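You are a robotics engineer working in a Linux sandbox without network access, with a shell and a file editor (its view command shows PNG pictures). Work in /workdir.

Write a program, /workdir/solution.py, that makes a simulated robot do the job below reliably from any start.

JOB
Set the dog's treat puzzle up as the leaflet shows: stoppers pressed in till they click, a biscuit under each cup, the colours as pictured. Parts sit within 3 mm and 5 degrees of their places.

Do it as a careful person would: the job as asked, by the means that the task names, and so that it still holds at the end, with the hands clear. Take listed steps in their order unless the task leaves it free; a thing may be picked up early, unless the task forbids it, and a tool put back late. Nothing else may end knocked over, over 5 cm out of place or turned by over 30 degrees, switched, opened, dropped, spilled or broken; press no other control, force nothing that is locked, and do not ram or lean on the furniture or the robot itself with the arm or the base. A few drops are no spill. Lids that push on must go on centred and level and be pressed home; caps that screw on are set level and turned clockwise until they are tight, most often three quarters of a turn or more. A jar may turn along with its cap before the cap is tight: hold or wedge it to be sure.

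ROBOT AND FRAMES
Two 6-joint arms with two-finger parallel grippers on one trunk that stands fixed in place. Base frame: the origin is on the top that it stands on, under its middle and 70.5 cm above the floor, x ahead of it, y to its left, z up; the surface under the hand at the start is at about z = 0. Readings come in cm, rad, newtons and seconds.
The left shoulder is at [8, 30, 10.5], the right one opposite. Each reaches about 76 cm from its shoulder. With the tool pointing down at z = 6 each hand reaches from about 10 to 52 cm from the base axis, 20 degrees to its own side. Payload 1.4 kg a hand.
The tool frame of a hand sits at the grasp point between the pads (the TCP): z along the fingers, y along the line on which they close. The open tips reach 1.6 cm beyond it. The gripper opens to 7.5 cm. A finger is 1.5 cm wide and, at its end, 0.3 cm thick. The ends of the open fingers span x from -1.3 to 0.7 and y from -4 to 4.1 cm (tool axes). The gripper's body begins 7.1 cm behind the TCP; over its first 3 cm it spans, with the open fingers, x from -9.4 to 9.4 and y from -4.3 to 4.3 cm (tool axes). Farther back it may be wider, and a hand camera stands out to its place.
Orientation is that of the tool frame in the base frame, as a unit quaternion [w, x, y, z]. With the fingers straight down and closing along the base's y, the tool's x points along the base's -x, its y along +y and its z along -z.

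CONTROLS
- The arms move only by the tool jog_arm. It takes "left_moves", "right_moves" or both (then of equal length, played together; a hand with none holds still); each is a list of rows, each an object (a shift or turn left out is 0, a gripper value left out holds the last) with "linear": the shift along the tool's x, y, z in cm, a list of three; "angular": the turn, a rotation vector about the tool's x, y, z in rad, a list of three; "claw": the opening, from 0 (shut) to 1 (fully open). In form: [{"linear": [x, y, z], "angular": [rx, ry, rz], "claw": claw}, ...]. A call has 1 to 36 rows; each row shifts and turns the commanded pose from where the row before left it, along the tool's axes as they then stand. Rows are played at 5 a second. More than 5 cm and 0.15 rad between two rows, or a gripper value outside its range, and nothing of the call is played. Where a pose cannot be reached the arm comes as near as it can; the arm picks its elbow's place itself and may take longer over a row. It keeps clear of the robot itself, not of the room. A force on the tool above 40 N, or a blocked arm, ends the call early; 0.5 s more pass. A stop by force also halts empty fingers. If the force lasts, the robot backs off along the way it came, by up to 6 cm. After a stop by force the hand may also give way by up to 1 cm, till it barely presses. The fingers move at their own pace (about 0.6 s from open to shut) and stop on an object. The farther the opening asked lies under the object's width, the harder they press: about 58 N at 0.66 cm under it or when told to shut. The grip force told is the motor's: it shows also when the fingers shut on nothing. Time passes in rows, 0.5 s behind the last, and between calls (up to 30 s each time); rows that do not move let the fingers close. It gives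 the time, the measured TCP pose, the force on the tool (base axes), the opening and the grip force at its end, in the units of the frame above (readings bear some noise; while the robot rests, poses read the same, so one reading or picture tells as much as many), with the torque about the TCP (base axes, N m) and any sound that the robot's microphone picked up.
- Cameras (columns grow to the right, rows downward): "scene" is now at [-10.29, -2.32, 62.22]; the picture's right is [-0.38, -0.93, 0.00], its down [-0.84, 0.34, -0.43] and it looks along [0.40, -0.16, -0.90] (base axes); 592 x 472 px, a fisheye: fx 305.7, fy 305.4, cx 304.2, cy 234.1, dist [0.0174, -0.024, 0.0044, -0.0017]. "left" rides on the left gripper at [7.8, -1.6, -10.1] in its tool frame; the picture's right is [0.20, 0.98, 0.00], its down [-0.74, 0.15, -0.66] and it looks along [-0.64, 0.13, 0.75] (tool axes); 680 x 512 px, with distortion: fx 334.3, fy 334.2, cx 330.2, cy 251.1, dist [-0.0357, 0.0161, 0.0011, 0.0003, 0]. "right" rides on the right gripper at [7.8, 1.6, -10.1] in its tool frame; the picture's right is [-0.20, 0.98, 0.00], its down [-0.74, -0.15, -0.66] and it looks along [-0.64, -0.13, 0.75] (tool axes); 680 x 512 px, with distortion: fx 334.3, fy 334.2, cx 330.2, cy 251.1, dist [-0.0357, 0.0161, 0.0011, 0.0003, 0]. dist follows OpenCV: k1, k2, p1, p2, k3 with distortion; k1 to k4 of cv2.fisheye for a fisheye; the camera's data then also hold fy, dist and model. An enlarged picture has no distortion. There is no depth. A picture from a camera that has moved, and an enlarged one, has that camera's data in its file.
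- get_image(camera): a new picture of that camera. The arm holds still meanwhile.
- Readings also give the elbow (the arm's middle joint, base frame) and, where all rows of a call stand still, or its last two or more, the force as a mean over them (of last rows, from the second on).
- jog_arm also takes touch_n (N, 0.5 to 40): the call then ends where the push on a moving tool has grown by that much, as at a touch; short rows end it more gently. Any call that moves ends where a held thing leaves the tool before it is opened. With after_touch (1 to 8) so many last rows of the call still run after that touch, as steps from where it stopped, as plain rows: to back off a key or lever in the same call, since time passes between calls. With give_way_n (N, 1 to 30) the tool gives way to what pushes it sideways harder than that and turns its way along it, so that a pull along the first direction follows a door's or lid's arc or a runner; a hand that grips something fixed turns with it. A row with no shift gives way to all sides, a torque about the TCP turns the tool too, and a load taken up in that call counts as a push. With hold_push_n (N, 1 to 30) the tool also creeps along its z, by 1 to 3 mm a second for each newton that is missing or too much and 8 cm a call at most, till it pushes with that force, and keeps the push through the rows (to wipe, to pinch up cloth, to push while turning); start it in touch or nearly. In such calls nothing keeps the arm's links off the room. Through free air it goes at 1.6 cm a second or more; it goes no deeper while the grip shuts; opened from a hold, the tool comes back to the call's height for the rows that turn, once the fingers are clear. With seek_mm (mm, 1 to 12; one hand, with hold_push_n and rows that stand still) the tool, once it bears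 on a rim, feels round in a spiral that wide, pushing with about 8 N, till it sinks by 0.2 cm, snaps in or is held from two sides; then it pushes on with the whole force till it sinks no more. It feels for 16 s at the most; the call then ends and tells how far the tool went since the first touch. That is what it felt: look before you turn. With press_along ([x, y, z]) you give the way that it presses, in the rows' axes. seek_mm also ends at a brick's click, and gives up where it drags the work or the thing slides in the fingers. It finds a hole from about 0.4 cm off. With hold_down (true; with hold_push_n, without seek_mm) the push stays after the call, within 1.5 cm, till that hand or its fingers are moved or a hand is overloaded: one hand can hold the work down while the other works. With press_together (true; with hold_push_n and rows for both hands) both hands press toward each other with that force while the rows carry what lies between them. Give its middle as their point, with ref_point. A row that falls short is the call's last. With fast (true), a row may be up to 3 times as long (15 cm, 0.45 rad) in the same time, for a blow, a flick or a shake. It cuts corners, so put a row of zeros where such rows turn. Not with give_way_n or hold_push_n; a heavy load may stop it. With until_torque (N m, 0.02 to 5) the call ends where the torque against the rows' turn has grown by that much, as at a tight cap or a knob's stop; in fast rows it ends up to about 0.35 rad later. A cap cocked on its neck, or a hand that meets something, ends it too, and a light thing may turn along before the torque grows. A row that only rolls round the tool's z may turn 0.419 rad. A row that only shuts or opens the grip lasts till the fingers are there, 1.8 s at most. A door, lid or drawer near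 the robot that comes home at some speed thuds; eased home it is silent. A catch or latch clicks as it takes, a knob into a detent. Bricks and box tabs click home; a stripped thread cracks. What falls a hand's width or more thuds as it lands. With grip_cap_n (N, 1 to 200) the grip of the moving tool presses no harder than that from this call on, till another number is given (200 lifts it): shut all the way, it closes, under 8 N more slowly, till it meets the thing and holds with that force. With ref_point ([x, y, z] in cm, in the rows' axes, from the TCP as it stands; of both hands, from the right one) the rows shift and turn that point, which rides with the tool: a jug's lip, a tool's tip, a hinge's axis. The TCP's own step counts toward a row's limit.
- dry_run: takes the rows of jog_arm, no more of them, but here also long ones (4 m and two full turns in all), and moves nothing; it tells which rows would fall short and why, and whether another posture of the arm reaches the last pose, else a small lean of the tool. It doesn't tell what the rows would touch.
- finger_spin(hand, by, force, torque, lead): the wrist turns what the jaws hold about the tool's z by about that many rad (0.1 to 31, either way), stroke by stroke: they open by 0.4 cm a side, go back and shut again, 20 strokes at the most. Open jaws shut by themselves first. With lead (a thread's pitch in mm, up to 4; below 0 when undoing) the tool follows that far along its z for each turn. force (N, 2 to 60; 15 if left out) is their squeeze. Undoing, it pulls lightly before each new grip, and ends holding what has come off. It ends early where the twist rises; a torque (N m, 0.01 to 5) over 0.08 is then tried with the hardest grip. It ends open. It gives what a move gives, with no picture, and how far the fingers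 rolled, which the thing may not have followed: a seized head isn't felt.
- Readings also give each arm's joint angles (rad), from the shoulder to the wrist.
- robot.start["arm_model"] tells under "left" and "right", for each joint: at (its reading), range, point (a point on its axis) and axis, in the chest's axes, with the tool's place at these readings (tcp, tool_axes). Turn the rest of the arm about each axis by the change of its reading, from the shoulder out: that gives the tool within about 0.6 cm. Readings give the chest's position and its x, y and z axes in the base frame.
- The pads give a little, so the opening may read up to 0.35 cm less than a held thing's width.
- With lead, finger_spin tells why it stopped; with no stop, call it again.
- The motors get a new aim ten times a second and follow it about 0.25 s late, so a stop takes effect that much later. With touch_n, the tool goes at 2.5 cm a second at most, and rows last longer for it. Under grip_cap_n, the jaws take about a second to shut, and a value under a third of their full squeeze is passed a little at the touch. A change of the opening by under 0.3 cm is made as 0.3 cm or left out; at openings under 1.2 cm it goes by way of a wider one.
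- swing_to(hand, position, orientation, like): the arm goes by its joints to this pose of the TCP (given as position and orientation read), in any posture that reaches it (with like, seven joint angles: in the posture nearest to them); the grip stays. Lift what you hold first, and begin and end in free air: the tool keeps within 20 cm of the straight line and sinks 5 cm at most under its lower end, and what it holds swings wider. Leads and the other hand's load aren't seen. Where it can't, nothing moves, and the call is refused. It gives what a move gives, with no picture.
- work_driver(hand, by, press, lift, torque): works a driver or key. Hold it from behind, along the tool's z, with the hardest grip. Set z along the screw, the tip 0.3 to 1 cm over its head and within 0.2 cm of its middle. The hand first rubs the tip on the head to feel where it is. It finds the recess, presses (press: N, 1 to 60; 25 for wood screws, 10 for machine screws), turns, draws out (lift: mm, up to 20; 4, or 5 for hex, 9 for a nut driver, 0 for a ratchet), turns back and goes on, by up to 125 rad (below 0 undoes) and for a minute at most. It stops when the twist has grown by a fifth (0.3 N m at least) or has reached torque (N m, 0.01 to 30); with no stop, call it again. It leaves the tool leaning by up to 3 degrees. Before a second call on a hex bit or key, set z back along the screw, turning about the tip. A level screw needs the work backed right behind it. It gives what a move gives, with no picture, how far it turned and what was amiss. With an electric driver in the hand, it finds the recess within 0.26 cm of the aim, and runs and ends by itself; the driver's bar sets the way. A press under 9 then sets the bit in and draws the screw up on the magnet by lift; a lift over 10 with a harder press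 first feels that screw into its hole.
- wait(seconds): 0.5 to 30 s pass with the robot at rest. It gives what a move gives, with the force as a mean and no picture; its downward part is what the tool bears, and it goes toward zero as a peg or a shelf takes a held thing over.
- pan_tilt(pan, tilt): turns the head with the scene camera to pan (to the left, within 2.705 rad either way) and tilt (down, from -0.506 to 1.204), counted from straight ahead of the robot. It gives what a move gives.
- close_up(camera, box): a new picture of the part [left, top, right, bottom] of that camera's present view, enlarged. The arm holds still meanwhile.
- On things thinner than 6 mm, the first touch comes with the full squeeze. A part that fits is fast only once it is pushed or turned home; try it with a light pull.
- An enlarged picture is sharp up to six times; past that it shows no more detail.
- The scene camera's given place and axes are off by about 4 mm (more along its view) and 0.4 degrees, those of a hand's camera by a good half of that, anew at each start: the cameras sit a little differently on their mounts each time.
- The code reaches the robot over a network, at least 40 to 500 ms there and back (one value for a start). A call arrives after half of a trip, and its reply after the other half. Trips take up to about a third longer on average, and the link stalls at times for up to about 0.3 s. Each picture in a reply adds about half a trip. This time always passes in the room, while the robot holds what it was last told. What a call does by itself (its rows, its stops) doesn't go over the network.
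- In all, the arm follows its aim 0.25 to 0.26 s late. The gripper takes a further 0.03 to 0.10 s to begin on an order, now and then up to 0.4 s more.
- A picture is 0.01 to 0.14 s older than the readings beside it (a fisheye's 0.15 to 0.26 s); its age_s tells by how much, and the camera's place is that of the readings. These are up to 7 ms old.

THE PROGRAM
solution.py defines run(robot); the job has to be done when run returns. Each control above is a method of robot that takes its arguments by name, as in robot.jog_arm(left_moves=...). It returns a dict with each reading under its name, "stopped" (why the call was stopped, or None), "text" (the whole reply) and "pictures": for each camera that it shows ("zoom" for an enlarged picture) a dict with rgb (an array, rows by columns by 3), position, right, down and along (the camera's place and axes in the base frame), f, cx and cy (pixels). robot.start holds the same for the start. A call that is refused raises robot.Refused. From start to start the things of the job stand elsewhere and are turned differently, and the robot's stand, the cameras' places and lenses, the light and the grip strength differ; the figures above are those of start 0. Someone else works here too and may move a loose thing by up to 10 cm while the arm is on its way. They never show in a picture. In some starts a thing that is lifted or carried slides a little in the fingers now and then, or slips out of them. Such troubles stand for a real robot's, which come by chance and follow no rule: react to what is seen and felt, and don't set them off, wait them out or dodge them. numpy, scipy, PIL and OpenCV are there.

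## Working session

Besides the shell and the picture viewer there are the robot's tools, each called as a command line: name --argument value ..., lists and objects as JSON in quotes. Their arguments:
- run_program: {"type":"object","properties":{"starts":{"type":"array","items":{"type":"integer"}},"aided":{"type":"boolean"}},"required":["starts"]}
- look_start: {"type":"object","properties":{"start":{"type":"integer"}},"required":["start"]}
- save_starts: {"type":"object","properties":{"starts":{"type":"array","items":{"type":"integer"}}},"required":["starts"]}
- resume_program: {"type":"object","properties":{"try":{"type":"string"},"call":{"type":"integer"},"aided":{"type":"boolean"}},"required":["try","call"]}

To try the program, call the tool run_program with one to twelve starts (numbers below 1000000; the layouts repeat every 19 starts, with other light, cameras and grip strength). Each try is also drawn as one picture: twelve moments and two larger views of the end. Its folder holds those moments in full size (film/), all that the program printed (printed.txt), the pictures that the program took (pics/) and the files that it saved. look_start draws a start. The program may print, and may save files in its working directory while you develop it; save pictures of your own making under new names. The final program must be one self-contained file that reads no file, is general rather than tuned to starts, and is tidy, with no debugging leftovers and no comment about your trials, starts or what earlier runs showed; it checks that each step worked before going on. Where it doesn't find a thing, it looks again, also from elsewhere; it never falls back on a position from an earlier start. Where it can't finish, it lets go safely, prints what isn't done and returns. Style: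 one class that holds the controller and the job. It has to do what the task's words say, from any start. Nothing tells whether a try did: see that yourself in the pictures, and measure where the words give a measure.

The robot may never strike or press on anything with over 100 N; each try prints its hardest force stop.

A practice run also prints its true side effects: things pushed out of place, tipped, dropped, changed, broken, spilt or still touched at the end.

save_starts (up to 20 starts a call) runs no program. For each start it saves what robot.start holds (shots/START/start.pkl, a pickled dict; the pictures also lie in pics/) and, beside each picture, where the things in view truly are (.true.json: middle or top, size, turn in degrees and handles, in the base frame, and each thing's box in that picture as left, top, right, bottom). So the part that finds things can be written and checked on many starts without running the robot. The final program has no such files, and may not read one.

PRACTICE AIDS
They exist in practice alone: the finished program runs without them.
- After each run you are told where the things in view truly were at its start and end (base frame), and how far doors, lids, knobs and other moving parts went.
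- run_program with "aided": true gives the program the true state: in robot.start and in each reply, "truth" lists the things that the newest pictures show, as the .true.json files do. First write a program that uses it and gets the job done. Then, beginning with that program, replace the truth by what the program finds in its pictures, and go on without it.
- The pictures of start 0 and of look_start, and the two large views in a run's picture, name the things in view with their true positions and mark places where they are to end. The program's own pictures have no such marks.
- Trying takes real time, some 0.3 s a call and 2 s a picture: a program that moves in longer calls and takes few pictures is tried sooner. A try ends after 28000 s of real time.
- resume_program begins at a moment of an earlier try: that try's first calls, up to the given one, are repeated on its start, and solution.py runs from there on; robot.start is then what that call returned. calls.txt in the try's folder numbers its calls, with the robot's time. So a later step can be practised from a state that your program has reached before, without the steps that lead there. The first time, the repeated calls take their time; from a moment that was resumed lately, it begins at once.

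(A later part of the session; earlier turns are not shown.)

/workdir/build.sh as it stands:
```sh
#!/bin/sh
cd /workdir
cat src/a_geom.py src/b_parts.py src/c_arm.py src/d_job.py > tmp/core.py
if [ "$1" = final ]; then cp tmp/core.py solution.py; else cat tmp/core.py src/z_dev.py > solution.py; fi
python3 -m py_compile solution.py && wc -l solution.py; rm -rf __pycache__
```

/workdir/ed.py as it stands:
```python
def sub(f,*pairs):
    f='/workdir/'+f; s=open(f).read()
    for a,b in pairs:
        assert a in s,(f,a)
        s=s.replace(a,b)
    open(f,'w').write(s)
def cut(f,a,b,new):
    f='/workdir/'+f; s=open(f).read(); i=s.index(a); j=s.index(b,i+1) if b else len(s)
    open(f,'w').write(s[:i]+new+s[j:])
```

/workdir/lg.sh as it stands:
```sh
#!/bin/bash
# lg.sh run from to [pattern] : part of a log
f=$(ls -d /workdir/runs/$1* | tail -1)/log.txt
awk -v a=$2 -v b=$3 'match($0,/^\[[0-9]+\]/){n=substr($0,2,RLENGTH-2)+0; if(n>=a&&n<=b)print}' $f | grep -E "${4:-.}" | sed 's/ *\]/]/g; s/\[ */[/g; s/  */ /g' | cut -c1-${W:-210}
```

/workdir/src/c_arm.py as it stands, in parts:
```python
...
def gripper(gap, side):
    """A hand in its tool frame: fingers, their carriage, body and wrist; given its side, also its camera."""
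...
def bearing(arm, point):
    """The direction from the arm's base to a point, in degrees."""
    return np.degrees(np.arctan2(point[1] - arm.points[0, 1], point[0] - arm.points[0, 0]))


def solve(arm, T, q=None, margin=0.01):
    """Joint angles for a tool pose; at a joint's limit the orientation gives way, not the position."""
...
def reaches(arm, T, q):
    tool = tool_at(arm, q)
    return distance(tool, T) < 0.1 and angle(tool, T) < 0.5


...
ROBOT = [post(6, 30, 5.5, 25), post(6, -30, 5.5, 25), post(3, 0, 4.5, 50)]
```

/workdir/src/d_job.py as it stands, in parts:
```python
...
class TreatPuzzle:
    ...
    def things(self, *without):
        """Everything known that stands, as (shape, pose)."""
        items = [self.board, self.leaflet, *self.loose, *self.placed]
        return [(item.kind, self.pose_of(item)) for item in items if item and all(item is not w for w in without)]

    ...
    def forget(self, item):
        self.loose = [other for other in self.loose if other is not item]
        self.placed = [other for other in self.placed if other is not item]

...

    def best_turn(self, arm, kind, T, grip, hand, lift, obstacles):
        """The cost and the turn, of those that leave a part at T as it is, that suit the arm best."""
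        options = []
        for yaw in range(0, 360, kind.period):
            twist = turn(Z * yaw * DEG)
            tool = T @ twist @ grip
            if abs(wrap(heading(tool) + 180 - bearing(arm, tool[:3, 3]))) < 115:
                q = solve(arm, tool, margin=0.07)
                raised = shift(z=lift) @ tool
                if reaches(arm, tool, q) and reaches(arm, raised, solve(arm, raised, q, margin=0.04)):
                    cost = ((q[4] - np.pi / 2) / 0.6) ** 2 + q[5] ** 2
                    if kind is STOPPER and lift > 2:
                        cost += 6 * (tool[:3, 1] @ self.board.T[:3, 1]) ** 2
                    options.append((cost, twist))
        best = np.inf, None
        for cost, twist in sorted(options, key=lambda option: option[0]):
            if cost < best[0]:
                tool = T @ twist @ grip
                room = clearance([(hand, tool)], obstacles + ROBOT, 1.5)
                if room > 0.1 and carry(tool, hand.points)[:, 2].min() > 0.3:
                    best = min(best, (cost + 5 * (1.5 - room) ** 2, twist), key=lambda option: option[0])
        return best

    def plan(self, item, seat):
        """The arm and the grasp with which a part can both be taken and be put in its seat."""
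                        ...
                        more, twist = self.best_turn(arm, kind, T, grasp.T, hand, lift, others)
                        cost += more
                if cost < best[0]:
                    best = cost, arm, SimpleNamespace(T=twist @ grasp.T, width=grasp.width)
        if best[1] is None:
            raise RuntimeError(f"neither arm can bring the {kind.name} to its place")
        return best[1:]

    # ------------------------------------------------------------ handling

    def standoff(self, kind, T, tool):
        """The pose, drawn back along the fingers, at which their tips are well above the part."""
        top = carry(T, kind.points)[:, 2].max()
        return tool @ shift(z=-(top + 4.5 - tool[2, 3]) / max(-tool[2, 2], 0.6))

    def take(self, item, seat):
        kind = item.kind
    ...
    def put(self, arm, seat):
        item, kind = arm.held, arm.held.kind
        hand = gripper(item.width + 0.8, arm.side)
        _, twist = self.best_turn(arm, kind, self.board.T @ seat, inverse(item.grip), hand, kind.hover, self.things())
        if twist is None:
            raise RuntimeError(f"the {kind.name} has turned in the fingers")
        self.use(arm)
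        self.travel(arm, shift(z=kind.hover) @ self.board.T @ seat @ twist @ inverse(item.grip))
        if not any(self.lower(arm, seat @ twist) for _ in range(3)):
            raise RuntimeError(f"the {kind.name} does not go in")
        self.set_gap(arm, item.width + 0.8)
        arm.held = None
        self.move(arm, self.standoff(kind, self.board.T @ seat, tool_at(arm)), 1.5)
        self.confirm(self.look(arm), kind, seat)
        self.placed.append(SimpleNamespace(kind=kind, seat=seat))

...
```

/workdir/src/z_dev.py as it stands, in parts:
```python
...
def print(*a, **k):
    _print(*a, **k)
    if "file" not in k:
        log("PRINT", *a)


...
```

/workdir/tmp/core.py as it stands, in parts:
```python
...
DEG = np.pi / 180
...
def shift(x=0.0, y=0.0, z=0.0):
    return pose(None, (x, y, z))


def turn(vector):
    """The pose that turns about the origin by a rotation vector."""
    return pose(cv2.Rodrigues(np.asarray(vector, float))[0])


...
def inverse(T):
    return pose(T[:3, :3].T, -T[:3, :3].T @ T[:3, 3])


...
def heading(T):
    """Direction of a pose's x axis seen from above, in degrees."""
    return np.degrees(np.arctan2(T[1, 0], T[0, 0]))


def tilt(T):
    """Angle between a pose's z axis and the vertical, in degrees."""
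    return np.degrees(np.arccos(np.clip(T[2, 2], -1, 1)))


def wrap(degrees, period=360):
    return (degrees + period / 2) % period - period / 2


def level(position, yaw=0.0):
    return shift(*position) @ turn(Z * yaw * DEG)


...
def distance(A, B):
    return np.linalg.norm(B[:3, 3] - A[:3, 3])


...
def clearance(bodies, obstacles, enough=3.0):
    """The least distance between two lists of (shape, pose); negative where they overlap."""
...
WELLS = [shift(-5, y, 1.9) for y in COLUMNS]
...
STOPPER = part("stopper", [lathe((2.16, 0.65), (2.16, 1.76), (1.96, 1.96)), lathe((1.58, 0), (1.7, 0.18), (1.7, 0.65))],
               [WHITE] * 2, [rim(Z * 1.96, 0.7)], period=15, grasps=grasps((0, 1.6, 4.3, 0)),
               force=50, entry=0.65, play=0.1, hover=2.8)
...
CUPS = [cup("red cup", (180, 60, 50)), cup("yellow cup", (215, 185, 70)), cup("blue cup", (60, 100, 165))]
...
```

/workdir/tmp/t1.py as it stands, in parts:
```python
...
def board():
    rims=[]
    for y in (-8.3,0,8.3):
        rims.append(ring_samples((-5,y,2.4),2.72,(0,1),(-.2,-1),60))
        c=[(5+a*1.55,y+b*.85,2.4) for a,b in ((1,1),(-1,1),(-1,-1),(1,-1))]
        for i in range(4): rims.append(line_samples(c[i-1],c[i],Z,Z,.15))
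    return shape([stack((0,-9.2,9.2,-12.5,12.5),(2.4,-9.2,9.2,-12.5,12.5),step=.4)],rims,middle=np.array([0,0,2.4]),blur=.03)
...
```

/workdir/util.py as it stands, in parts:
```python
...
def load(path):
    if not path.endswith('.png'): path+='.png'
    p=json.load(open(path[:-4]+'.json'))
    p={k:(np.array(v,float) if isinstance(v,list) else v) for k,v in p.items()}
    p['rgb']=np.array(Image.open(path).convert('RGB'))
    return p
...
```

```bash
cd /workdir && ./lg.sh 019 139 240 'STEP|PLAN|MEASURE|CONFIRM|PRINT|stopped|KEY|WATCH|jog right [0-9]+ \{\} .* gap 4.[12]|biscuit'
```

```text
[139] STEP stopper [5. 4.15 14.34]
[139] PLAN stopper [31.63 13.46 0.28] right yaw 60 lean 22 0.6s
[150] jog right 3 {} t 318.0 P [31.73, 10.21, 4.18] F [0.0, 0.1, -1.0] gap 4.18 46.2
[152] jog right 24 {} t 324.1 P [33.82, -5.81, 18.86] F [0.5, 0.7, 1.3] gap 4.18 46.3
[153] MEASURE stopper off [-0.09 0.2 3. -1.37 0.55 -0.96] grip [0.07 0.04 -0.17 -0.23 0.73 0.02]
[154] jog right 2 {} t 326.2 P [33.79, -6.15, 16.98] F [1.7, 0.7, 0.4] gap 4.18 46.2
[155] jog right 1 {} t 327.1 P [33.74, -6.11, 16.95] F [2.6, 1.1, 0.9] gap 4.18 46.5
[156] jog right 1 {} t 328.0 P [33.89, -6.11, 17.01] F [0.2, 0.4, -0.1] gap 4.18 46.5
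[157] MEASURE stopper off [0.05 -0.12 1.23 0.43 -0.32 0.03] grip [0.05 0.03 -0.13 -0.28 0.65 0.04]
[158] jog right 1 {} t 329.9 P [33.83, -6.08, 17.01] F [0.3, -0.1, 0.1] gap 4.18 46.4
[159] jog right 1 {} t 330.8 P [33.82, -5.99, 17.01] F [-0.1, -0.1, -0.4] gap 4.18 46.4
[160] jog right 1 {} t 331.7 P [33.93, -6.14, 17.0] F [0.0, -0.1, 0.5] gap 4.18 46.4
[161] MEASURE stopper off [0.13 -0.21 1.23 -0.4 -0.37 -0.54] grip [0.07 0.03 -0.16 -0.22 0.78 0.03]
[162] jog right 1 {} t 333.8 P [33.86, -6.0, 16.83] F [-2.2, -1.5, -1.6] gap 4.18 46.5
[163] jog right 1 {} t 334.6 P [33.89, -5.84, 16.84] F [-0.1, 0.7, 0.6] gap 4.18 46.7
[164] jog right 1 {} t 335.5 P [33.81, -5.86, 16.78] F [2.1, 1.8, 1.2] gap 4.18 46.2
[165] MEASURE stopper off [0.09 0.01 0.98 -0.19 -0.05 0.17] grip [0.05 0.03 -0.14 -0.23 0.69 0.03]
[166] jog right 3 {} t 337.9 P [33.74, -5.93, 16.02] F [-0.1, 1.1, 1.3] gap 4.18 46.6
[167] jog right 4 {} t 339.4 P [33.76, -6.01, 15.98] F [0.0, 0.8, 2.9] gap 4.18 47.0
[167] WATCH 4 read [0.04 -0.04 0.19 -0.06 0.07 0.07]
[168] WATCH 4 seen [0.17 0.04 0.09 -0.52 0.24 0.32] 0.6356487819438177
[169] jog right 4 {} t 341.2 P [33.76, -6.09, 15.88] F [0.2, -0.7, 7.2] gap 4.18 46.3
[169] WATCH 8 read [0.04 -0.12 0.09 -0.13 0.02 -0.05]
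[170] WATCH 8 seen [0.13 0.04 0.08 -0.37 0.15 0.35] 0.6296317592710343
[171] jog right 4 {} t 343.0 P [33.68, -6.05, 15.8] F [1.1, 0.9, 13.5] gap 4.18 46.4 heard: snap KEY:heard
[171] WATCH 12 read [-0.04 -0.08 0. -0.41 -0.07 0.25]
[172] WATCH 12 seen [0.15 0.01 -0.02 -0.48 0.13 0.37] 0.6308247729004245
[173] jog right 7 {} t 345.4 P [33.72, -5.93, 15.9] F [1.1, 0.2, -0.5] gap 4.18 46.4
[173] WATCH 0 read [-0.01 0.05 0.12 0.18 0.08 0.26]
[174] WATCH 0 seen [0.15 0.01 0.02 -0.37 0.13 0.33] 0.6279053145375233
[177] CONFIRM stopper [0.04 0.08 -0.06 -0.86 0.25 -0.01]
[177] STEP stopper [5. -4.15 14.34]
[177] PLAN stopper [24.42 16.04 0.3] right yaw 60 lean 22 0.6s
[188] jog right 3 {} t 365.7 P [25.2, 12.62, 4.39] F [-1.0, 0.2, -0.3] gap 4.18 46.1
[190] jog right 26 {} t 372.5 P [33.16, -14.01, 18.63] F [0.6, 0.7, -0.3] gap 4.18 46.1
[191] MEASURE stopper off [0.1 0.05 2.8 -0.21 -0.12 -0.2] grip [0.02 -0.01 -0.06 0.22 0.31 -0.05]
[192] jog right 2 {} t 374.8 P [33.08, -14.05, 17.05] F [0.2, 0.8, 0.6] gap 4.18 45.7
[193] jog right 1 {} t 375.7 P [33.01, -14.17, 16.81] F [0.5, 0.7, -0.1] gap 4.18 45.7
[194] jog right 1 {} t 376.5 P [33.02, -14.15, 16.81] F [-0.4, 0.6, 0.2] gap 4.18 45.7
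[195] MEASURE stopper off [-0.08 -0.19 1.05 -0.37 0.04 0.26] grip [0.1 0.03 -0.15 0.01 0.6 -0.03]
[196] jog right 1 {} t 378.7 P [33.01, -14.01, 16.98] F [0.4, 0.1, 0.8] gap 4.18 45.9
[197] jog right 1 {} t 379.6 P [33.14, -14.04, 16.96] F [0.2, 0.0, -0.8] gap 4.18 45.4
[198] MEASURE stopper off [0.03 -0.09 1.21 -0.11 0.01 -0.16] grip [0.11 0.03 -0.15 -0.15 0.68 0.]
[199] jog right 3 {} t 382.1 P [33.25, -13.9, 16.24] F [1.1, -0.1, 2.5] gap 4.18 46.0
[200] jog right 4 {} t 383.5 P [33.19, -13.88, 16.15] F [-0.2, 0.0, 5.0] gap 4.18 46.0
[200] WATCH 4 read [0.11 0.14 0.47 0.5 -0.44 -0.05]
[201] WATCH 4 seen [0.2 0.09 0.44 0.5 -0.43 0.09] 0.7148119039922014
[202] jog right 4 {} t 385.4 P [33.03, -14.04, 15.88] F [-0.9, 0.4, 8.3] gap 4.18 45.8
[202] WATCH 8 read [-0.07 -0.04 0.15 0.07 0.42 -0.23]
[203] WATCH 8 seen [-0.01 0.01 0.11 0.19 0.44 0.1] 0.7311869565435266
[204] jog right 4 {} t 387.2 P [33.02, -14.06, 15.83] F [-0.7, -0.5, 10.1] gap 4.18 46.4
[204] WATCH 12 read [-0.09 -0.06 0.09 -0.17 0.52 -0.14]
[205] WATCH 12 seen [-0.01 0.01 0.08 0.18 0.43 0.14] 0.7233780361042634
[206] jog right 4 {} t 389.1 P [33.04, -14.11, 15.75] F [0.3, 1.2, 15.3] gap 4.18 46.4 heard: snap KEY:heard
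[206] WATCH 16 read [-0.06 -0.12 0.01 -0.27 0.46 -0.16]
[207] WATCH 16 seen [0.02 0.03 0.01 0.19 0.43 0.16] 0.7182667112706015
[208] jog right 9 {} t 391.9 P [33.04, -13.9, 15.86] F [0.0, -1.0, 0.6] gap 4.18 46.2
[208] WATCH 0 read [-0.07 0.11 0.14 0.39 0.49 -0.02]
[209] WATCH 0 seen [0.04 0.05 0.05 0.17 0.52 0.15] 0.745090455459556
[212] CONFIRM stopper [0.04 0.1 -0.07 -1.05 0.51 0.]
[212] STEP biscuit [-5. -8.3 1.9]
[212] PLAN biscuit [26.22 23.65 0.27] left yaw -15 lean 15 0.8s
[216] fit biscuit share 0.62 sight 1.00 col 1.00 at [26.57 23.26 0.28] yaw 0.0 tilt 0.2 d [0.34 -0.38 0.01 0.25 0.08 0.]
[219] fit biscuit share 0.63 sight 1.00 col 0.96 at [26.6 23.25 0.29] yaw 0.0 tilt 0.4 d [0.03 -0.02 0.02 0.11 0.02 -0.]
[223] fit biscuit share 0.61 sight 1.00 col 0.92 at [26.49 23.33 2.97] yaw -0.0 tilt 0.9 d [0. 0.02 0.03 0.02 0.33 0.01]
[223] PRINT Setback: the biscuit has turned in the fingers
[229] fit biscuit share 0.56 sight 1.00 col 0.94 at [26.28 29.86 0.25] yaw -0.0 tilt 0.0 d [-0.1 -0.08 -0.15 -0. 0.04 -0.]
[229] fit biscuit share 0.65 sight 1.00 col 0.95 at [26.3 36.05 0.34] yaw -0.0 tilt 0.0 d [-0.08 -0.13 -0.06 -0.01 0.01 0.]
[229] fit biscuit share 0.18 sight 1.00 col 0.87 at [23.81 8.02 0.38] yaw 0.0 tilt 0.0 d [0.16 -0.08 -0.02 0.04 0.01 0.]
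[229] fit biscuit share 0.19 sight 1.00 col 0.87 at [27.56 7.98 0.38] yaw 0.0 tilt 0.0 d [-0.77 -0.12 -0.02 0.05 0.01 -0.]
[229] fit biscuit share 0.16 sight 1.00 col 0.88 at [25.52 6.98 0.39] yaw 0.0 tilt 0.1 d [-0.47 0.05 -0.01 0.05 0. -0.]
[229] fit biscuit share 0.24 sight 1.00 col 0.61 at [31. 40.97 0.42] yaw 0.0 tilt 0.0 d [0.33 0.11 0.02 -0.03 -0.02 0.]
[229] PRINT Setback: the biscuit has turned in the fingers
[233] fit biscuit share 0.59 sight 1.00 col 0.96 at [26.24 29.84 0.31] yaw 0.0 tilt 0.0 d [-0.14 -0.1 -0.09 0.01 0.02 -0.]
[233] fit biscuit share 0.60 sight 1.00 col 0.95 at [26.31 36.06 0.3] yaw -0.0 tilt 0.0 d [-0.07 -0.12 -0.1 -0.03 0.02 0.]
[233] fit biscuit share 0.17 sight 1.00 col 0.88 at [23.84 8. 0.41] yaw 0.0 tilt 0.0 d [0.19 -0.1 0.01 0.04 0.01 -0.]
[233] fit biscuit share 0.19 sight 1.00 col 0.89 at [28.31 7.96 0.41] yaw -0.0 tilt 0.0 d [0.37 -0.14 0.01 0.05 -0. -0.]
[233] fit biscuit share 0.24 sight 1.00 col 0.63 at [31.01 40.94 0.43] yaw 0.0 tilt 0.0 d [0.34 0.08 0.03 -0.03 -0.03 0.]
[233] fit biscuit share 0.17 sight 1.00 col 0.89 at [25.58 6.97 0.4] yaw -0.0 tilt 0.0 d [-0.02 0.04 0. 0.05 -0. -0.]
[233] PRINT Setback: the biscuit has turned in the fingers
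[233] PRINT ~~~~~~~~~~~~~~^^^^^^^^^^^^
[233] PRINT calls 233 real 321 s, cpu 74 s
```

```bash
cd /workdir && ls tmp/*.py | head -80; python3 - <<'EOF'
import json,glob
f=sorted(glob.glob('/workdir/shots/0/pics/*.true.json'))
print(f); print(open(f[-1]).read()[:900])
EOF
nproc
```

```text
tmp/core.py
tmp/e1.py
tmp/e2.py
tmp/f1.py
tmp/f2.py
tmp/f3.py
tmp/f4.py
tmp/k1.py
tmp/k2.py
tmp/k3.py
tmp/r1.py
tmp/r2.py
tmp/r3.py
tmp/r4.py
tmp/r5.py
tmp/r6.py
tmp/r7.py
tmp/t1.py
tmp/t2.py
tmp/t3.py
tmp/t4.py
tmp/t5.py
['/workdir/shots/0/pics/000_left.true.json', '/workdir/shots/0/pics/000_right.true.json', '/workdir/shots/0/pics/000_scene.true.json']
{"time_s": 0.0, "things": [{"name": "puzzle board", "centre": [29.7, -8.5, 1.2], "size": [25.0, 18.4, 2.4], "yaw": -82.0, "tilt": 0, "foot_top_z": [0.0, 2.4], "box": [205, 145, 333, 250]}, {"name": "puzzle upright", "centre": [36.0, -34.5, 7.6], "size": [1.6, 4.0, 14.2], "yaw": -91.0, "tilt": 0, "foot_top_z": [0.5, 14.7], "box": [346, 103, 367, 149]}, {"name": "puzzle upright", "centre": [35.9, -42.0, 7.6], "size": [1.6, 4.0, 14.2], "yaw": -91.0, "tilt": 0, "foot_top_z": [0.5, 14.7], "box": [370, 110, 385, 142]}, {"name": "puzzle upright", "centre": [35.8, -49.5, 7.6], "size": [1.6, 4.0, 14.2], "yaw": -91.0, "tilt": 0, "foot_top_z": [0.5, 14.7]}, {"name": "treat bottle", "centre": [26.0, -35.7, 4.7], "size": [8.0, 4.2, 8.5], "yaw": -91.0, "tilt": 0, "foot_top_z": [0.4, 8.9], "box": [363, 145, 386, 180]}, {"name": "treat bottle", "centre": [25.9, -48.1, 4.7], "size": [8.0, 4.2, 8.5], "yaw
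2
```

```bash
cd /workdir && cat tmp/t5.py; cat tmp/t4.py | head -50
```

```text
import sys,pickle,json,time; sys.path.insert(0,'/workdir')
from shapefit import *
v=make_view(load('runs/004_start0/pics/008_zoom')); v.T=shift(-.7,.6,.3)@v.T
px=np.array([(105,121),(551,175),(497,495),(85,417)],float)
def corners(p): 
    x0,x1,y,w,z1=p; return np.array([(x1,y+w/2,z1),(x1,y-w/2,z1),(x0,y-w/2,0.1),(x0,y+w/2,0.1)])
r=least_squares(lambda p:(project(v,corners(p))-px).ravel(),[44,53,18.8,42,26.5]); print(r.x,r.fun)
r=least_squares(lambda p:(project(v,corners([*p,42,26.5]))-px).ravel(),[44,53,18.8]); print(r.x,r.fun)
c=corners([*r.x,42,26.5]); L=np.linalg.norm(c[0]-c[3]); print(L)
u,w=np.meshgrid(np.arange(0,42,.04),np.arange(L,0,-.04))
P=c[3]+u[...,None]/42*(c[2]-c[3])+w[...,None]/L*(c[0]-c[3])
im=sample(v.rgb,project(v,P)); Image.fromarray(grid(im,50)).save('tmp/a.png')
for n,uu in (('r',33.2),('y',36.3),('b',39.4),('brown',35)):
    col=im[int((L-4.6)/.04)-6:int((L-4.6)/.04)+6,int(uu/.04)-6:int(uu/.04)+6].reshape(-1,3); print(n,np.median(col,0))
import sys,pickle,json,time; sys.path.insert(0,'/workdir')
from shapefit import *
exec(open('/workdir/src/b_parts.py').read())
def grid_(x0,x1,y0,y1,z,s): return np.stack(np.meshgrid(np.arange(x0,x1,s),np.arange(y0,y1,s),[z]),-1).reshape(-1,3)
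for n in sys.argv[1:]:
    v=make_view(load(n)); im=v.rgb.copy(); print(n)
    for k,att,z,c in ((BOARD,range(-30,31,4),0,2),(LEAFLET,range(-20,21,4),0,2),(UPRIGHT,range(0,180,15),.5,5),(BOTTLE,range(0,180,15),.4,4),(STOPPER,[0],.4,4),(BISCUIT,[0],.4,5),*[(c,[0],.4,2) for c in CUPS.values()]):
        t=time.time(); H=search(v,k,[level((0,0,0),a) for a in att],grid_(10,62 if k is LEAFLET else 48,-65,50,z,k.grain*1.3),c); t1=time.time()-t
        out=[]
        for T in H:
            r=fit([v],k,T,[1,1,.25,.3,.3,10 if len(att)>1 else .1],k.grain*2.5); m=colour_match(v,k,r.T)
            out.append('(%.1f %.1f %.1f %.0f s%.2f c%.2f)'%(*r.T[:3,3],heading(r.T),r.share,m))
            if r.share>.45: im=draw(v,k,r.T,im=im)
        print('  ',k.name,'%.1fs'%t1,*out)
    globals().setdefault('ims',[]).append(im)
montage(ims,3,'/workdir/tmp/a.png')
```

```bash
cd /workdir && cat > layouts.py <<'EOF'
"""True layouts of the 19 starts, and a job object set up with them."""
import sys,glob,json,pickle; sys.path.insert(0,'/workdir')
from refit import *
from types import SimpleNamespace as NS
def truth(n):
    out=[]
    for f in glob.glob(f'/workdir/shots/{n}/pics/*.true.json'):
        for t in json.load(open(f))['things']:
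            if not any(t['name']==o['name'] and t['centre']==o['centre'] for o in out): out.append(t)
    return out
def frame(t): return C.level((*t['centre'][:2],0),t['yaw']+90)
def make(n,cls=None):
    S=pickle.load(open(f'/workdir/shots/{n}/start.pkl','rb'))
    job=(cls or C.TreatPuzzle)(NS(start=S)); T=truth(n); by=lambda s:[t for t in T if t['name']==s]
    job.board=NS(kind=C.BOARD,T=frame(by('puzzle board')[0]))
    lf=by('treat puzzle leaflet'); job.leaflet=NS(kind=C.LEAFLET,T=frame(lf[0])@C.shift(-9.5,0,0)) if lf else None
    ut=by('upright tray'); tt=by('treat tray')
    U=frame(ut[0]); L=[]
    for y in 7.5,0,-7.5: L.append((C.UPRIGHT,U@C.shift(5.2,y,0.5)))
    for y in 6.2,-6.2: L.append((C.BOTTLE,U@C.shift(-4.8,y,7.06)))
    for s,k in ('dog biscuit',[C.BISCUIT]*3),('hiding cup',[C.CUPS[0],C.CUPS[1],C.CUPS[2]]),('bottle stopper',[C.STOPPER]*2):
        for t,kk in zip(by(s),k): L.append((kk,C.level((*t['centre'][:2],0.4))))
    job.loose=[NS(kind=k,T=T) for k,T in L]
    return job
if __name__=='__main__':
    for n in range(19):
        T=truth(n); j=make(n)
        print(n,len(j.loose),j.board.T[:2,3],round(C.heading(j.board.T)),[(t['name'][:7],t['centre'][:2],t['yaw']+90) for t in T if 'tray' in t['name'] or 'leaf' in t['name']])
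EOF
python3 layouts.py
cat > tmp/p1.py <<'EOF'
import sys,time; sys.path.insert(0,'/workdir')
from layouts import *
for n in map(int,sys.argv[1:]):
    j=make(n)
    steps=[(C.UPRIGHT,s) for s in C.MORTISES]+[(C.BOTTLE,s) for s in C.CRADLES]+[(C.STOPPER,s@C.MOUTH) for s in C.CRADLES]+[(C.BISCUIT,s) for s in C.WELLS[::-1]]+list(zip(C.CUPS,C.WELLS))[::-1]
    o=[]
    for kind,seat in steps:
        items=[i for i in j.loose if i.kind is kind]
        if not items: o.append('-'); j.placed.append(NS(kind=kind,seat=seat)); continue
        it=min(items,key=lambda i:C.distance(i.T,j.board.T@seat))
        try:
            arm,g=j.plan(it,seat)
            T=it.T@g.T
            hand=C.gripper(g.width+.8,arm.side)
            c,tw=j.best_turn(arm,kind,j.board.T@seat,g.T,hand,kind.hover,j.things(it))
            P=j.board.T@seat@tw@g.T
            r1=C.clearance([(C.gripper(g.width+2,arm.side),T)],j.things(it)+C.ROBOT); r2=C.clearance([(hand,P)],j.things(it)+C.ROBOT)
            q=C.solve(arm,P); m=np.minimum(q-arm.limits[0],arm.limits[1]-q); q1=C.solve(arm,T); m1=np.minimum(q1-arm.limits[0],arm.limits[1]-q1)
            o.append('%s%s l%.0f y%.0f/%.0f r%.1f/%.1f m%.2f/%.2f'%(kind.name[:2],arm.name[0].upper(),180-C.tilt(T),C.wrap(C.heading(T)+180),C.wrap(C.heading(P)+180),r1,r2,m1.min(),m.min()))
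        except RuntimeError as e: o.append(kind.name[:2]+' FAIL')
        j.forget(it); j.placed.append(NS(kind=kind,seat=seat))
    print(n,'\n   '.join(' | '.join(x) for x in (o[:5],o[5:10],o[10:])),flush=True)
EOF
(python3 tmp/p1.py $(seq 0 9) > tmp/p1a.txt &  python3 tmp/p1.py $(seq 10 18) > tmp/p1b.txt; wait); cat tmp/p1a.txt tmp/p1b.txt
```

```text
10 upR l22 y0/-1 r1.9/3.0 m0.67/0.45 | upR l22 y0/-1 r1.9/3.0 m0.65/0.56 | upR l22 y0/-1 r3.0/3.0 m0.61/0.62 | boR l22 y-90/89 r3.0/1.5 m0.36/0.32 | boR l22 y-90/89 r3.0/1.5 m0.58/0.29
   stR l22 y60/74 r1.6/0.5 m0.77/0.32 | stR l22 y60/74 r3.0/0.5 m0.80/0.30 | biL l15 y-30/-61 r1.4/0.1 m0.64/0.32 | biL l15 y0/-76 r1.5/0.1 m0.59/0.62 | biL l15 y15/-46 r1.4/0.1 m0.60/0.75
   blL l22 y0/-61 r3.0/1.9 m0.86/0.48 | yeL l22 y-30/-76 r2.8/1.8 m0.85/0.69 | reL l22 y-15/-76 r3.0/1.8 m0.86/0.76
11 upR l22 y-1/4 r1.9/3.0 m0.67/0.49 | upR l22 y-1/4 r1.9/3.0 m0.65/0.59 | upR l22 y-1/4 r3.0/3.0 m0.61/0.64 | boR l22 y-91/94 r3.0/1.5 m0.35/0.31 | boR l22 y-91/94 r3.0/1.5 m0.58/0.26
   stL l22 y-30/-71 r1.7/0.5 m0.77/0.25 | stR l22 y75/79 r3.0/0.5 m0.75/0.27 | bi FAIL | biL l15 y15/-71 r1.6/0.1 m0.56/0.61 | biL l15 y30/-71 r2.4/0.1 m0.60/0.75
   blL l22 y15/-71 r3.0/1.9 m0.86/0.44 | yeL l22 y-15/-71 r3.0/1.8 m0.86/0.69 | reL l22 y0/-71 r3.0/1.8 m0.86/0.78Traceback (most recent call last):
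  File "/workdir/layouts.py", line 27, in <module>
    T=truth(n); j=make(n)
                  ~~~~^^^
  File "/workdir/layouts.py", line 18, in make
    U=frame(ut[0]); L=[]
            ~~^^^
IndexError: list index out of range
Traceback (most recent call last):
  File "/workdir/tmp/p1.py", line 4, in <module>
    j=make(n)
  File "/workdir/layouts.py", line 18, in make
    U=frame(ut[0]); L=[]
            ~~^^^
IndexError: list index out of range
Traceback (most recent call last):
  File "/workdir/tmp/p1.py", line 4, in <module>
    j=make(n)
  File "/workdir/layouts.py", line 18, in make
    U=frame(ut[0]); L=[]
            ~~^^^
IndexError: list index out of range
```

```bash
cd /workdir && cat > tmp/e3.py <<'EOF'
import sys; sys.path.insert(0,'/workdir')
from ed import *
cut('src/d_job.py','    def best_turn(','    # ------------------------------------------------------------ handling',
'''    def best_turn(self, arm, kind, T, grasp, opening, lift, obstacles, strict=True):
        """The cost and the turn, of those that leave a part at T as it is, that suit the arm best."""
        hand, margin = gripper(grasp.width + opening, arm.side), 0.1 if strict else 0.02
        options = []
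        for yaw in range(0, 360, kind.period):
            twist = turn(Z * yaw * DEG)
            tool = T @ twist @ grasp.T
            if abs(wrap(heading(tool) + 180 - bearing(arm, tool[:3, 3]))) < 115:
                q = solve(arm, tool, margin=margin)
                raised = shift(z=lift) @ tool
                if reaches(arm, tool, q) and reaches(arm, raised, solve(arm, raised, q, margin)):
                    cost = ((q[4] - np.pi / 2) / 0.6) ** 2 + q[5] ** 2
                    if kind is STOPPER and T[2, 3] > 10:
                        cost += 6 * (tool[:3, 1] @ self.board.T[:3, 1]) ** 2
                    options.append((cost, twist))
        best = np.inf, None
        for cost, twist in sorted(options, key=lambda option: option[0]):
            if cost < best[0]:
                room = clearance([(hand, T @ twist @ grasp.T)], obstacles + ROBOT, 2)
                if room > (0.25 if strict else -0.2):
                    best = min(best, (cost + 3 * (2 - room) ** 2, twist), key=lambda option: option[0])
        return best

    def plan(self, item, seat):
        """The arm and the grasp with which a part can both be taken and be put in its seat."""
        kind, best = item.kind, (np.inf, None, None)
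        ends = (self.board.T @ seat, 0.8, kind.hover, self.things(item, self.board)), (item.T, 2, 1, self.things(item))
        for arm in sorted(self.arms, key=lambda arm: abs(arm.points[0, 1] - item.T[1, 3])):
            for grasp in sorted(kind.grasps, key=lambda grasp: grasp.cost):
                cost = grasp.cost
                for T, opening, lift, obstacles in ends:
                    if cost < best[0]:
                        more, twist = self.best_turn(arm, kind, T, grasp, opening, lift, obstacles)
                        cost += more
                if cost < best[0]:
                    best = cost, arm, SimpleNamespace(T=twist @ grasp.T, width=grasp.width)
        if best[1] is None:
            raise RuntimeError(f"neither arm can bring the {kind.name} to its place")
        return best[1:]

''')
sub('src/d_job.py',('''        hand = gripper(item.width + 0.8, arm.side)
        _, twist = self.best_turn(arm, kind, self.board.T @ seat, inverse(item.grip), hand, kind.hover, self.things())
''','''        grasp = SimpleNamespace(T=inverse(item.grip), width=item.width)
        _, twist = self.best_turn(arm, kind, self.board.T @ seat, grasp, 0.8, kind.hover, self.things(self.board), False)
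'''))
sub('layouts.py',("    U=frame(ut[0]); L=[]","""    if ut: U=frame(ut[0])
    else: U=frame(max(by('puzzle upright'),key=lambda t:t['centre'][1]))@C.shift(-5.2,-7.5,0)
    L=[]"""))
sub('tmp/p1.py',("g.T,hand,kind.hover,j.things(it))","g,0.8,kind.hover,j.things(it,j.board))"),("[(hand,P)],j.things(it)","[(hand,P)],j.things(it,j.board)"))
EOF
python3 tmp/e3.py; ./build.sh; python3 layouts.py; (python3 tmp/p1.py $(seq 0 9) > tmp/p1a.txt &  python3 tmp/p1.py $(seq 10 18) > tmp/p1b.txt; wait); cat tmp/p1a.txt tmp/p1b.txt
```

```text
1408 solution.py
0 13 [29.7 -8.5] 8 [('treat t', [29.8, 24.1], 6.0), ('treat p', [53.7, 18.8], 0.0)]
1 13 [28.3 -8.1] -4 [('treat t', [31.5, 23.5], -1.0), ('treat p', [54.0, 18.0], 0.0), ('upright', [31.2, -42.5], 1.0)]
2 13 [ 28.3 -14.4] 0 [('upright', [30.8, -48.5], -1.0), ('treat t', [30.2, 18.1], 3.0)]
3 13 [30.3 -8.6] 1 [('upright', [31.7, -40.2], 0.0), ('treat t', [29.6, 23.3], -3.0)]
4 13 [30.2 -5.7] -2 [('treat t', [30.7, 28.9], -3.0), ('upright', [30.9, -35.9], -3.0), ('treat p', [54.0, 23.0], 0.0)]
5 13 [ 30.8 -10.2] -2 [('treat t', [29.3, 25.8], 7.0), ('treat p', [54.0, 18.0], 0.0)]
6 13 [28.8 -9.2] 2 [('treat t', [29.6, 25.3], 4.0), ('treat p', [54.0, 20.0], 0.0)]
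7 13 [ 30.3 -13. ] -4 [('upright', [31.4, -45.2], -1.0), ('treat t', [31.0, 19.8], 0.0)]
8 13 [30.8 -9.7] 1 [('treat t', [30.0, 24.8], 3.0), ('upright', [30.7, -41.1], 3.0)]
9 13 [30.4 -9.1] 1 [('upright', [31.7, -40.2], 0.0), ('treat t', [30.9, 23.3], 0.0)]
10 13 [30.5 -9.6] -1 [('treat t', [31.7, 22.2], 0.0), ('upright', [31.7, -40.2], 0.0)]
11 13 [ 29.4 -10.2] 4 [('upright', [30.6, -40.5], -1.0), ('treat t', [30.5, 24.4], -3.0)]
12 13 [31.2 -7.9] -1 [('treat t', [29.7, 23.5], -2.0), ('treat p', [54.0, 18.0], 0.0)]
13 13 [29.4 -9. ] 9 [('treat t', [30.7, 26.1], 3.0), ('upright', [31.7, -40.2], 0.0)]
14 13 [28.8 -9.4] 3 [('treat t', [30.3, 22.3], 0.0), ('treat p', [54.0, 18.0], 0.0)]
15 13 [ 31.5 -10.5] -1 [('treat t', [31.0, 24.4], -2.0), ('upright', [30.5, -41.2], 3.0), ('treat p', [54.0, 18.0], 0.0)]
16 13 [ 29.6 -13.5] 3 [('upright', [30.9, -44.8], 3.0), ('treat t', [30.1, 18.3], -3.0)]
17 12 [22.7 -3.2] -8 [('treat p', [49.0, 23.0], 0.0), ('upright', [26.7, -35.2], 0.0), ('treat t', [24.9, 28.2], -3.0)]
18 13 [29.9 -7.8] 5 [('treat t', [30.1, 24.2], 5.0), ('upright', [30.6, -40.4], -1.0), ('treat p', [54.0, 18.0], 0.0)]
0 upR l22 y-1/8 r1.9/3.0 m0.67/0.49 | upR l22 y-1/8 r1.9/3.0 m0.65/0.59 | upR l22 y-1/8 r3.0/3.0 m0.60/0.64 | boR l29 y-91/98 r3.0/1.3 m0.36/0.37 | boR l36 y-91/98 r3.0/1.1 m0.73/0.32
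   stL l22 y-45/-67 r1.8/0.5 m0.81/0.30 | stR l22 y75/83 r3.0/0.5 m0.78/0.26 | biL l22 y0/-67 r1.7/2.1 m0.49/0.63 | biL l22 y-45/-82 r2.2/2.4 m0.48/0.81 | biL l22 y45/-82 r2.1/2.4 m0.45/0.90
   blL l22 y15/-67 r3.0/1.9 m0.86/0.49 | yeL l22 y-15/-67 r3.0/1.8 m0.86/0.71 | reL l22 y0/-67 r3.0/1.8 m0.86/0.79
1 upR l22 y1/-4 r1.9/3.0 m0.67/0.42 | upR l22 y1/-4 r1.9/3.0 m0.64/0.53 | upR l22 y1/-4 r3.0/3.0 m0.58/0.60 | boR l22 y-89/86 r3.0/1.5 m0.41/0.37 | boR l22 y-89/86 r3.0/1.5 m0.62/0.34
   stL l22 y-45/-79 r1.9/0.5 m0.84/0.25 | stR l22 y75/71 r3.0/0.5 m0.77/0.34 | biL l22 y0/-79 r1.9/2.1 m0.53/0.71 | biL l22 y15/-94 r1.7/2.4 m0.49/0.81 | biL l22 y30/-94 r2.3/2.4 m0.51/0.85
   blL l22 y15/-79 r3.0/1.9 m0.86/0.57 | yeL l22 y-15/-79 r3.0/1.8 m0.86/0.72 | reL l22 y0/-79 r3.0/1.8 m0.86/0.77
2 upR l22 y-1/0 r1.9/3.0 m0.65/0.53 | upR l22 y-1/0 r1.9/3.0 m0.61/0.60 | upR l22 y-1/0 r3.0/3.0 m0.52/0.63 | boR l22 y-91/90 r3.0/1.5 m0.51/0.33 | boR l15 y-121/60 r3.0/0.6 m0.43/0.32
   stL l29 y-45/-75 r1.8/0.5 m0.81/0.39 | stR l22 y60/75 r3.0/0.5 m0.90/0.26 | biL l29 y-60/-75 r2.5/2.1 m0.48/0.74 | biL l22 y0/-90 r1.9/2.4 m0.48/0.71 | biL l22 y30/-90 r2.4/2.4 m0.46/0.84
   blL l29 y0/-60 r3.0/1.9 m0.76/0.57 | yeL l22 y-30/-75 r2.7/1.8 m0.86/0.61 | reL l22 y-15/-75 r3.0/1.8 m0.86/0.75
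3 upR l22 y0/1 r1.9/3.0 m0.68/0.45 | upR l22 y0/1 r1.9/3.0 m0.66/0.56 | upR l22 y0/1 r3.0/3.0 m0.61/0.63 | boR l22 y-90/91 r3.0/1.5 m0.36/0.32 | boR l29 y-90/91 r3.0/1.3 m0.64/0.34
   stR l22 y75/76 r1.9/0.5 m0.77/0.32 | stR l22 y75/76 r3.0/0.5 m0.79/0.30 | biL l22 y0/-74 r1.9/2.1 m0.48/0.65 | biL l22 y30/-89 r1.6/2.4 m0.47/0.79 | biL l22 y45/-89 r3.0/2.4 m0.49/0.86
   blL l22 y0/-74 r3.0/1.9 m0.86/0.51 | yeL l22 y-30/-74 r3.0/1.8 m0.86/0.70 | reL l22 y-15/-74 r3.0/1.8 m0.86/0.77
4 upR l22 y-3/-2 r1.9/3.0 m0.67/0.37 | upR l22 y-3/-2 r1.9/3.0 m0.67/0.52 | upR l22 y-3/-2 r3.0/3.0 m0.65/0.60 | boR l22 y87/88 r3.0/1.5 m0.31/0.33 | boR l22 y-93/88 r3.0/1.5 m0.49/0.33
   stL l22 y-30/-77 r1.8/0.5 m0.70/0.26 | stR l22 y75/73 r3.0/0.5 m0.59/0.33 | biL l22 y15/-77 r1.7/2.1 m0.47/0.74 | biL l22 y30/-92 r1.6/2.4 m0.49/0.82 | biL l22 y30/-92 r2.1/2.4 m0.55/0.85
   blL l22 y15/-62 r3.0/1.9 m0.86/0.62 | yeL l22 y-15/-77 r3.0/1.8 m0.86/0.74 | reL l22 y0/-77 r3.0/1.8 m0.86/0.77
5 upR l22 y2/-2 r1.9/3.0 m0.67/0.46 | upR l22 y2/-2 r1.9/3.0 m0.64/0.57 | upR l22 y2/-2 r3.0/3.0 m0.58/0.63 | boR l22 y-88/88 r3.0/1.5 m0.40/0.32 | boR l29 y-88/88 r3.0/1.3 m0.70/0.34
   stR l22 y75/73 r1.8/0.5 m0.68/0.33 | stR l22 y75/73 r3.0/0.5 m0.74/0.30 | biL l22 y15/-77 r1.9/2.1 m0.48/0.60 | biL l22 y45/-92 r1.7/2.4 m0.46/0.75 | biL l15 y45/-92 r2.2/2.4 m0.52/0.69
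   blL l22 y15/-77 r3.0/1.9 m0.86/0.45 | yeL l22 y-15/-77 r3.0/1.8 m0.86/0.67 | reL l22 y0/-77 r3.0/1.8 m0.86/0.75
6 upR l22 y-1/2 r1.9/3.0 m0.68/0.47 | upR l22 y-1/2 r1.9/3.0 m0.66/0.57 | upR l22 y-1/2 r3.0/3.0 m0.61/0.63 | boR l22 y-91/92 r1.8/1.5 m0.35/0.33 | boR l29 y-91/92 r3.0/1.3 m0.62/0.34
   stL l22 y-45/-73 r1.8/0.5 m0.77/0.27 | stR l22 y75/77 r3.0/0.5 m0.75/0.30 | biL l15 y0/-73 r1.9/2.1 m0.56/0.37 | biL l22 y45/-88 r1.9/2.4 m0.48/0.80 | biL l22 y45/-88 r2.5/2.4 m0.46/0.88
   blL l22 y15/-73 r3.0/1.9 m0.86/0.51 | yeL l22 y-15/-73 r3.0/1.8 m0.86/0.71 | reL l22 y0/-73 r3.0/1.8 m0.86/0.78
7 upR l22 y-1/-4 r1.9/3.0 m0.67/0.49 | upR l22 y-1/-4 r1.9/3.0 m0.63/0.58 | upR l22 y-1/-4 r3.0/3.0 m0.56/0.63 | boR l22 y-91/86 r2.4/1.5 m0.44/0.34 | boR l29 y-91/86 r3.0/1.3 m0.72/0.32
   stR l22 y75/71 r1.9/0.5 m0.81/0.34 | stR l22 y60/71 r3.0/0.5 m0.86/0.29 | biL l22 y-60/-79 r2.5/2.1 m0.57/0.49 | biL l15 y0/-94 r1.9/2.4 m0.59/0.51 | biL l22 y30/-94 r3.0/2.4 m0.49/0.81
   blL l29 y0/-64 r3.0/1.9 m0.81/0.65 | yeL l22 y-30/-79 r2.8/1.8 m0.86/0.62 | reL l22 y-15/-79 r3.0/1.8 m0.86/0.73
8 upR l22 y3/1 r1.9/3.0 m0.67/0.46 | upR l22 y3/1 r1.9/3.0 m0.64/0.57 | upR l22 y3/1 r3.0/3.0 m0.59/0.63 | boR l29 y-87/91 r3.0/1.3 m0.37/0.41 | boR l29 y-87/91 r3.0/1.3 m0.69/0.32
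   stR l22 y75/76 r1.9/0.5 m0.71/0.31 | stR l22 y75/76 r3.0/0.5 m0.76/0.29 | biL l22 y0/-74 r1.9/2.1 m0.48/0.60 | biL l22 y-45/-89 r2.1/2.4 m0.49/0.77 | biL l22 y45/-89 r2.9/2.4 m0.47/0.85
   blL l22 y15/-74 r3.0/1.9 m0.86/0.45 | yeL l22 y-15/-74 r3.0/1.8 m0.86/0.68 | reL l22 y0/-74 r3.0/1.8 m0.86/0.77
9 upR l22 y0/1 r1.9/3.0 m0.68/0.46 | upR l22 y0/1 r1.9/3.0 m0.66/0.57 | upR l22 y0/1 r3.0/3.0 m0.61/0.63 | boR l22 y-90/91 r3.0/1.5 m0.36/0.31 | boR l29 y-90/91 r3.0/1.3 m0.64/0.34
   stR l22 y75/76 r1.9/0.5 m0.74/0.32 | stR l22 y75/76 r3.0/0.5 m0.78/0.29 | biL l22 y0/-74 r1.9/2.1 m0.51/0.63 | biL l22 y15/-89 r1.7/2.4 m0.47/0.78 | biL l15 y30/-89 r2.4/2.4 m0.58/0.72
   blL l22 y15/-74 r3.0/1.9 m0.86/0.49 | yeL l22 y-15/-74 r3.0/1.8 m0.86/0.70 | reL l22 y-15/-74 r3.0/1.8 m0.86/0.77
10 upR l22 y0/-1 r1.9/3.0 m0.67/0.45 | upR l22 y0/-1 r1.9/3.0 m0.65/0.56 | upR l22 y0/-1 r3.0/3.0 m0.61/0.62 | boR l22 y-90/89 r3.0/1.5 m0.36/0.32 | boR l29 y-90/89 r3.0/1.3 m0.63/0.35
   stR l22 y75/74 r1.9/0.5 m0.75/0.32 | stR l22 y60/74 r3.0/0.5 m0.80/0.30 | biL l22 y-45/-76 r1.8/2.1 m0.55/0.62 | biL l22 y15/-91 r1.7/2.4 m0.50/0.77 | biL l22 y30/-91 r2.9/2.4 m0.51/0.84
   blL l22 y0/-76 r3.0/1.9 m0.86/0.48 | yeL l22 y-30/-76 r2.8/1.8 m0.85/0.69 | reL l22 y-15/-76 r3.0/1.8 m0.86/0.76
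11 upR l22 y-1/4 r1.9/3.0 m0.67/0.49 | upR l22 y-1/4 r1.9/3.0 m0.65/0.59 | upR l22 y-1/4 r3.0/3.0 m0.61/0.64 | boR l22 y-91/94 r3.0/1.5 m0.35/0.31 | boR l29 y-91/94 r3.0/1.3 m0.63/0.30
   stL l29 y-45/-71 r1.9/0.5 m0.65/0.47 | stR l22 y75/79 r3.0/0.5 m0.75/0.27 | biL l22 y0/-71 r1.9/2.1 m0.49/0.59 | biL l15 y15/-86 r1.6/2.4 m0.56/0.59 | biL l15 y30/-86 r2.4/2.4 m0.60/0.72
   blL l22 y15/-71 r3.0/1.9 m0.86/0.44 | yeL l22 y-15/-71 r3.0/1.8 m0.86/0.69 | reL l22 y0/-71 r3.0/1.8 m0.86/0.78
12 upR l22 y3/-1 r1.9/3.0 m0.66/0.42 | upR l22 y3/-1 r1.9/3.0 m0.63/0.55 | upR l22 y3/-1 r3.0/3.0 m0.58/0.62 | boR l29 y-87/89 r3.0/1.3 m0.40/0.43 | boR l29 y-87/89 r3.0/1.3 m0.71/0.36
   stR l22 y75/74 r1.9/0.5 m0.76/0.31 | stR l22 y75/74 r3.0/0.5 m0.79/0.31 | biL l22 y0/-76 r1.9/2.1 m0.48/0.67 | biL l22 y30/-91 r1.7/2.4 m0.47/0.78 | biL l22 y45/-91 r3.0/2.4 m0.49/0.84
   blL l22 y15/-76 r3.0/1.9 m0.86/0.53 | yeL l22 y-30/-76 r2.9/1.8 m0.86/0.70 | reL l22 y-15/-76 r3.0/1.8 m0.86/0.76
13 upR l22 y0/9 r1.9/3.0 m0.67/0.50 | upR l22 y0/9 r1.9/3.0 m0.66/0.60 | upR l22 y0/9 r3.0/3.0 m0.61/0.65 | boR l29 y-90/99 r3.0/1.3 m0.33/0.37 | boR l15 y-120/69 r3.0/0.6 m0.38/0.30
   stL l22 y-45/-81 r1.9/0.4 m0.79/0.24 | stR l22 y75/84 r3.0/0.5 m0.71/0.25 | biL l15 y0/-66 r1.9/2.1 m0.58/0.30 | biL l22 y45/-81 r2.0/2.4 m0.51/0.81 | biL l22 y45/-81 r3.0/2.4 m0.50/0.90
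   blL l22 y15/-66 r3.0/1.9 m0.86/0.47 | yeL l22 y-15/-66 r3.0/1.8 m0.86/0.70 | reL l22 y0/-66 r3.0/1.8 m0.86/0.79
14 upR l22 y2/3 r1.9/3.0 m0.67/0.48 | upR l22 y2/3 r1.9/3.0 m0.64/0.58 | upR l22 y2/3 r3.0/3.0 m0.58/0.63 | boR l22 y-88/93 r3.0/1.5 m0.41/0.33 | boR l29 y-88/93 r3.0/1.3 m0.70/0.33
   stL l22 y-45/-72 r1.9/0.5 m0.83/0.27 | stR l22 y75/78 r3.0/0.5 m0.81/0.29 | biL l22 y0/-72 r1.9/2.1 m0.52/0.64 | biL l22 y15/-87 r1.7/2.4 m0.47/0.80 | biL l22 y30/-87 r1.8/2.4 m0.47/0.88
   blL l22 y0/-72 r3.0/1.9 m0.86/0.49 | yeL l22 y-30/-72 r2.8/1.8 m0.86/0.71 | reL l22 y-15/-72 r3.0/1.8 m0.86/0.78
15 upR l22 y3/-1 r1.9/3.0 m0.67/0.46 | upR l22 y3/-1 r1.9/3.0 m0.64/0.57 | upR l22 y3/-1 r3.0/3.0 m0.59/0.63 | boR l29 y-87/89 r3.0/1.3 m0.37/0.41 | boR l29 y-87/89 r3.0/1.3 m0.69/0.32
   stR l22 y75/74 r1.9/0.5 m0.72/0.31 | stR l22 y75/74 r3.0/0.5 m0.75/0.29 | biL l22 y0/-76 r1.9/2.1 m0.50/0.57 | biL l22 y30/-91 r1.7/2.4 m0.50/0.74 | biL l22 y30/-91 r1.7/2.4 m0.50/0.83
   blL l22 y15/-76 r3.0/1.9 m0.86/0.41 | yeL l22 y-15/-76 r3.0/1.8 m0.86/0.66 | reL l22 y0/-76 r3.0/1.8 m0.86/0.75
16 upR l22 y3/3 r1.9/3.0 m0.66/0.54 | upR l22 y3/3 r1.9/3.0 m0.62/0.61 | upR l22 y3/3 r3.0/3.0 m0.55/0.65 | boR l22 y-87/93 r3.0/1.5 m0.46/0.30 | boR l15 y-117/63 r3.0/0.6 m0.43/0.31
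   stL l29 y-45/-72 r1.9/0.5 m0.77/0.41 | stR l22 y75/78 r3.0/0.5 m0.89/0.25 | biR l29 y75/3 r3.0/2.2 m0.94/0.46 | biL l22 y0/-87 r1.9/2.4 m0.49/0.72 | biL l22 y30/-87 r3.0/2.4 m0.49/0.85
   blL l29 y0/-57 r3.0/1.9 m0.80/0.57 | yeL l22 y-30/-72 r2.9/1.8 m0.86/0.62 | reL l22 y-15/-72 r3.0/1.8 m0.86/0.75
17 upR l22 y0/-8 r1.9/3.0 m0.64/0.30 | upR l22 y0/-8 r1.9/3.0 m0.64/0.44 | upR l22 y0/-8 r3.0/3.0 m0.62/0.49 | boR l22 y90/82 r3.0/1.5 m0.23/0.45 | boR l15 y-90/82 r3.0/1.6 m0.45/0.33
   stR l22 y75/82 r1.8/0.4 m0.71/0.36 | stR l22 y60/82 r3.0/0.4 m0.66/0.35 | biR l29 y75/97 r2.6/2.1 m0.52/0.54 | biL l15 y75/-98 r2.4/2.4 m0.47/0.74 | -
   blL l22 y15/-83 r3.0/1.9 m0.80/0.73 | yeL l22 y-15/-83 r3.0/1.8 m0.76/0.79 | reL l22 y0/-83 r3.0/1.8 m0.74/0.76
18 upR l22 y-1/5 r1.9/3.0 m0.67/0.46 | upR l22 y-1/5 r1.9/3.0 m0.65/0.57 | upR l22 y-1/5 r3.0/3.0 m0.61/0.63 | boR l29 y-91/95 r3.0/1.3 m0.32/0.40 | boR l29 y-91/95 r3.0/1.3 m0.63/0.32
   stL l22 y-45/-70 r1.9/0.5 m0.81/0.29 | stR l22 y75/80 r3.0/0.5 m0.78/0.28 | biL l22 y0/-70 r1.9/2.1 m0.49/0.67 | biL l22 y-45/-85 r2.1/2.4 m0.48/0.82 | biL l22 y45/-85 r2.5/2.4 m0.46/0.89
   blL l22 y15/-70 r3.0/1.9 m0.86/0.53 | yeL l22 y-15/-70 r3.0/1.8 m0.86/0.72 | reL l22 y0/-70 r3.0/1.8 m0.86/0.79
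```

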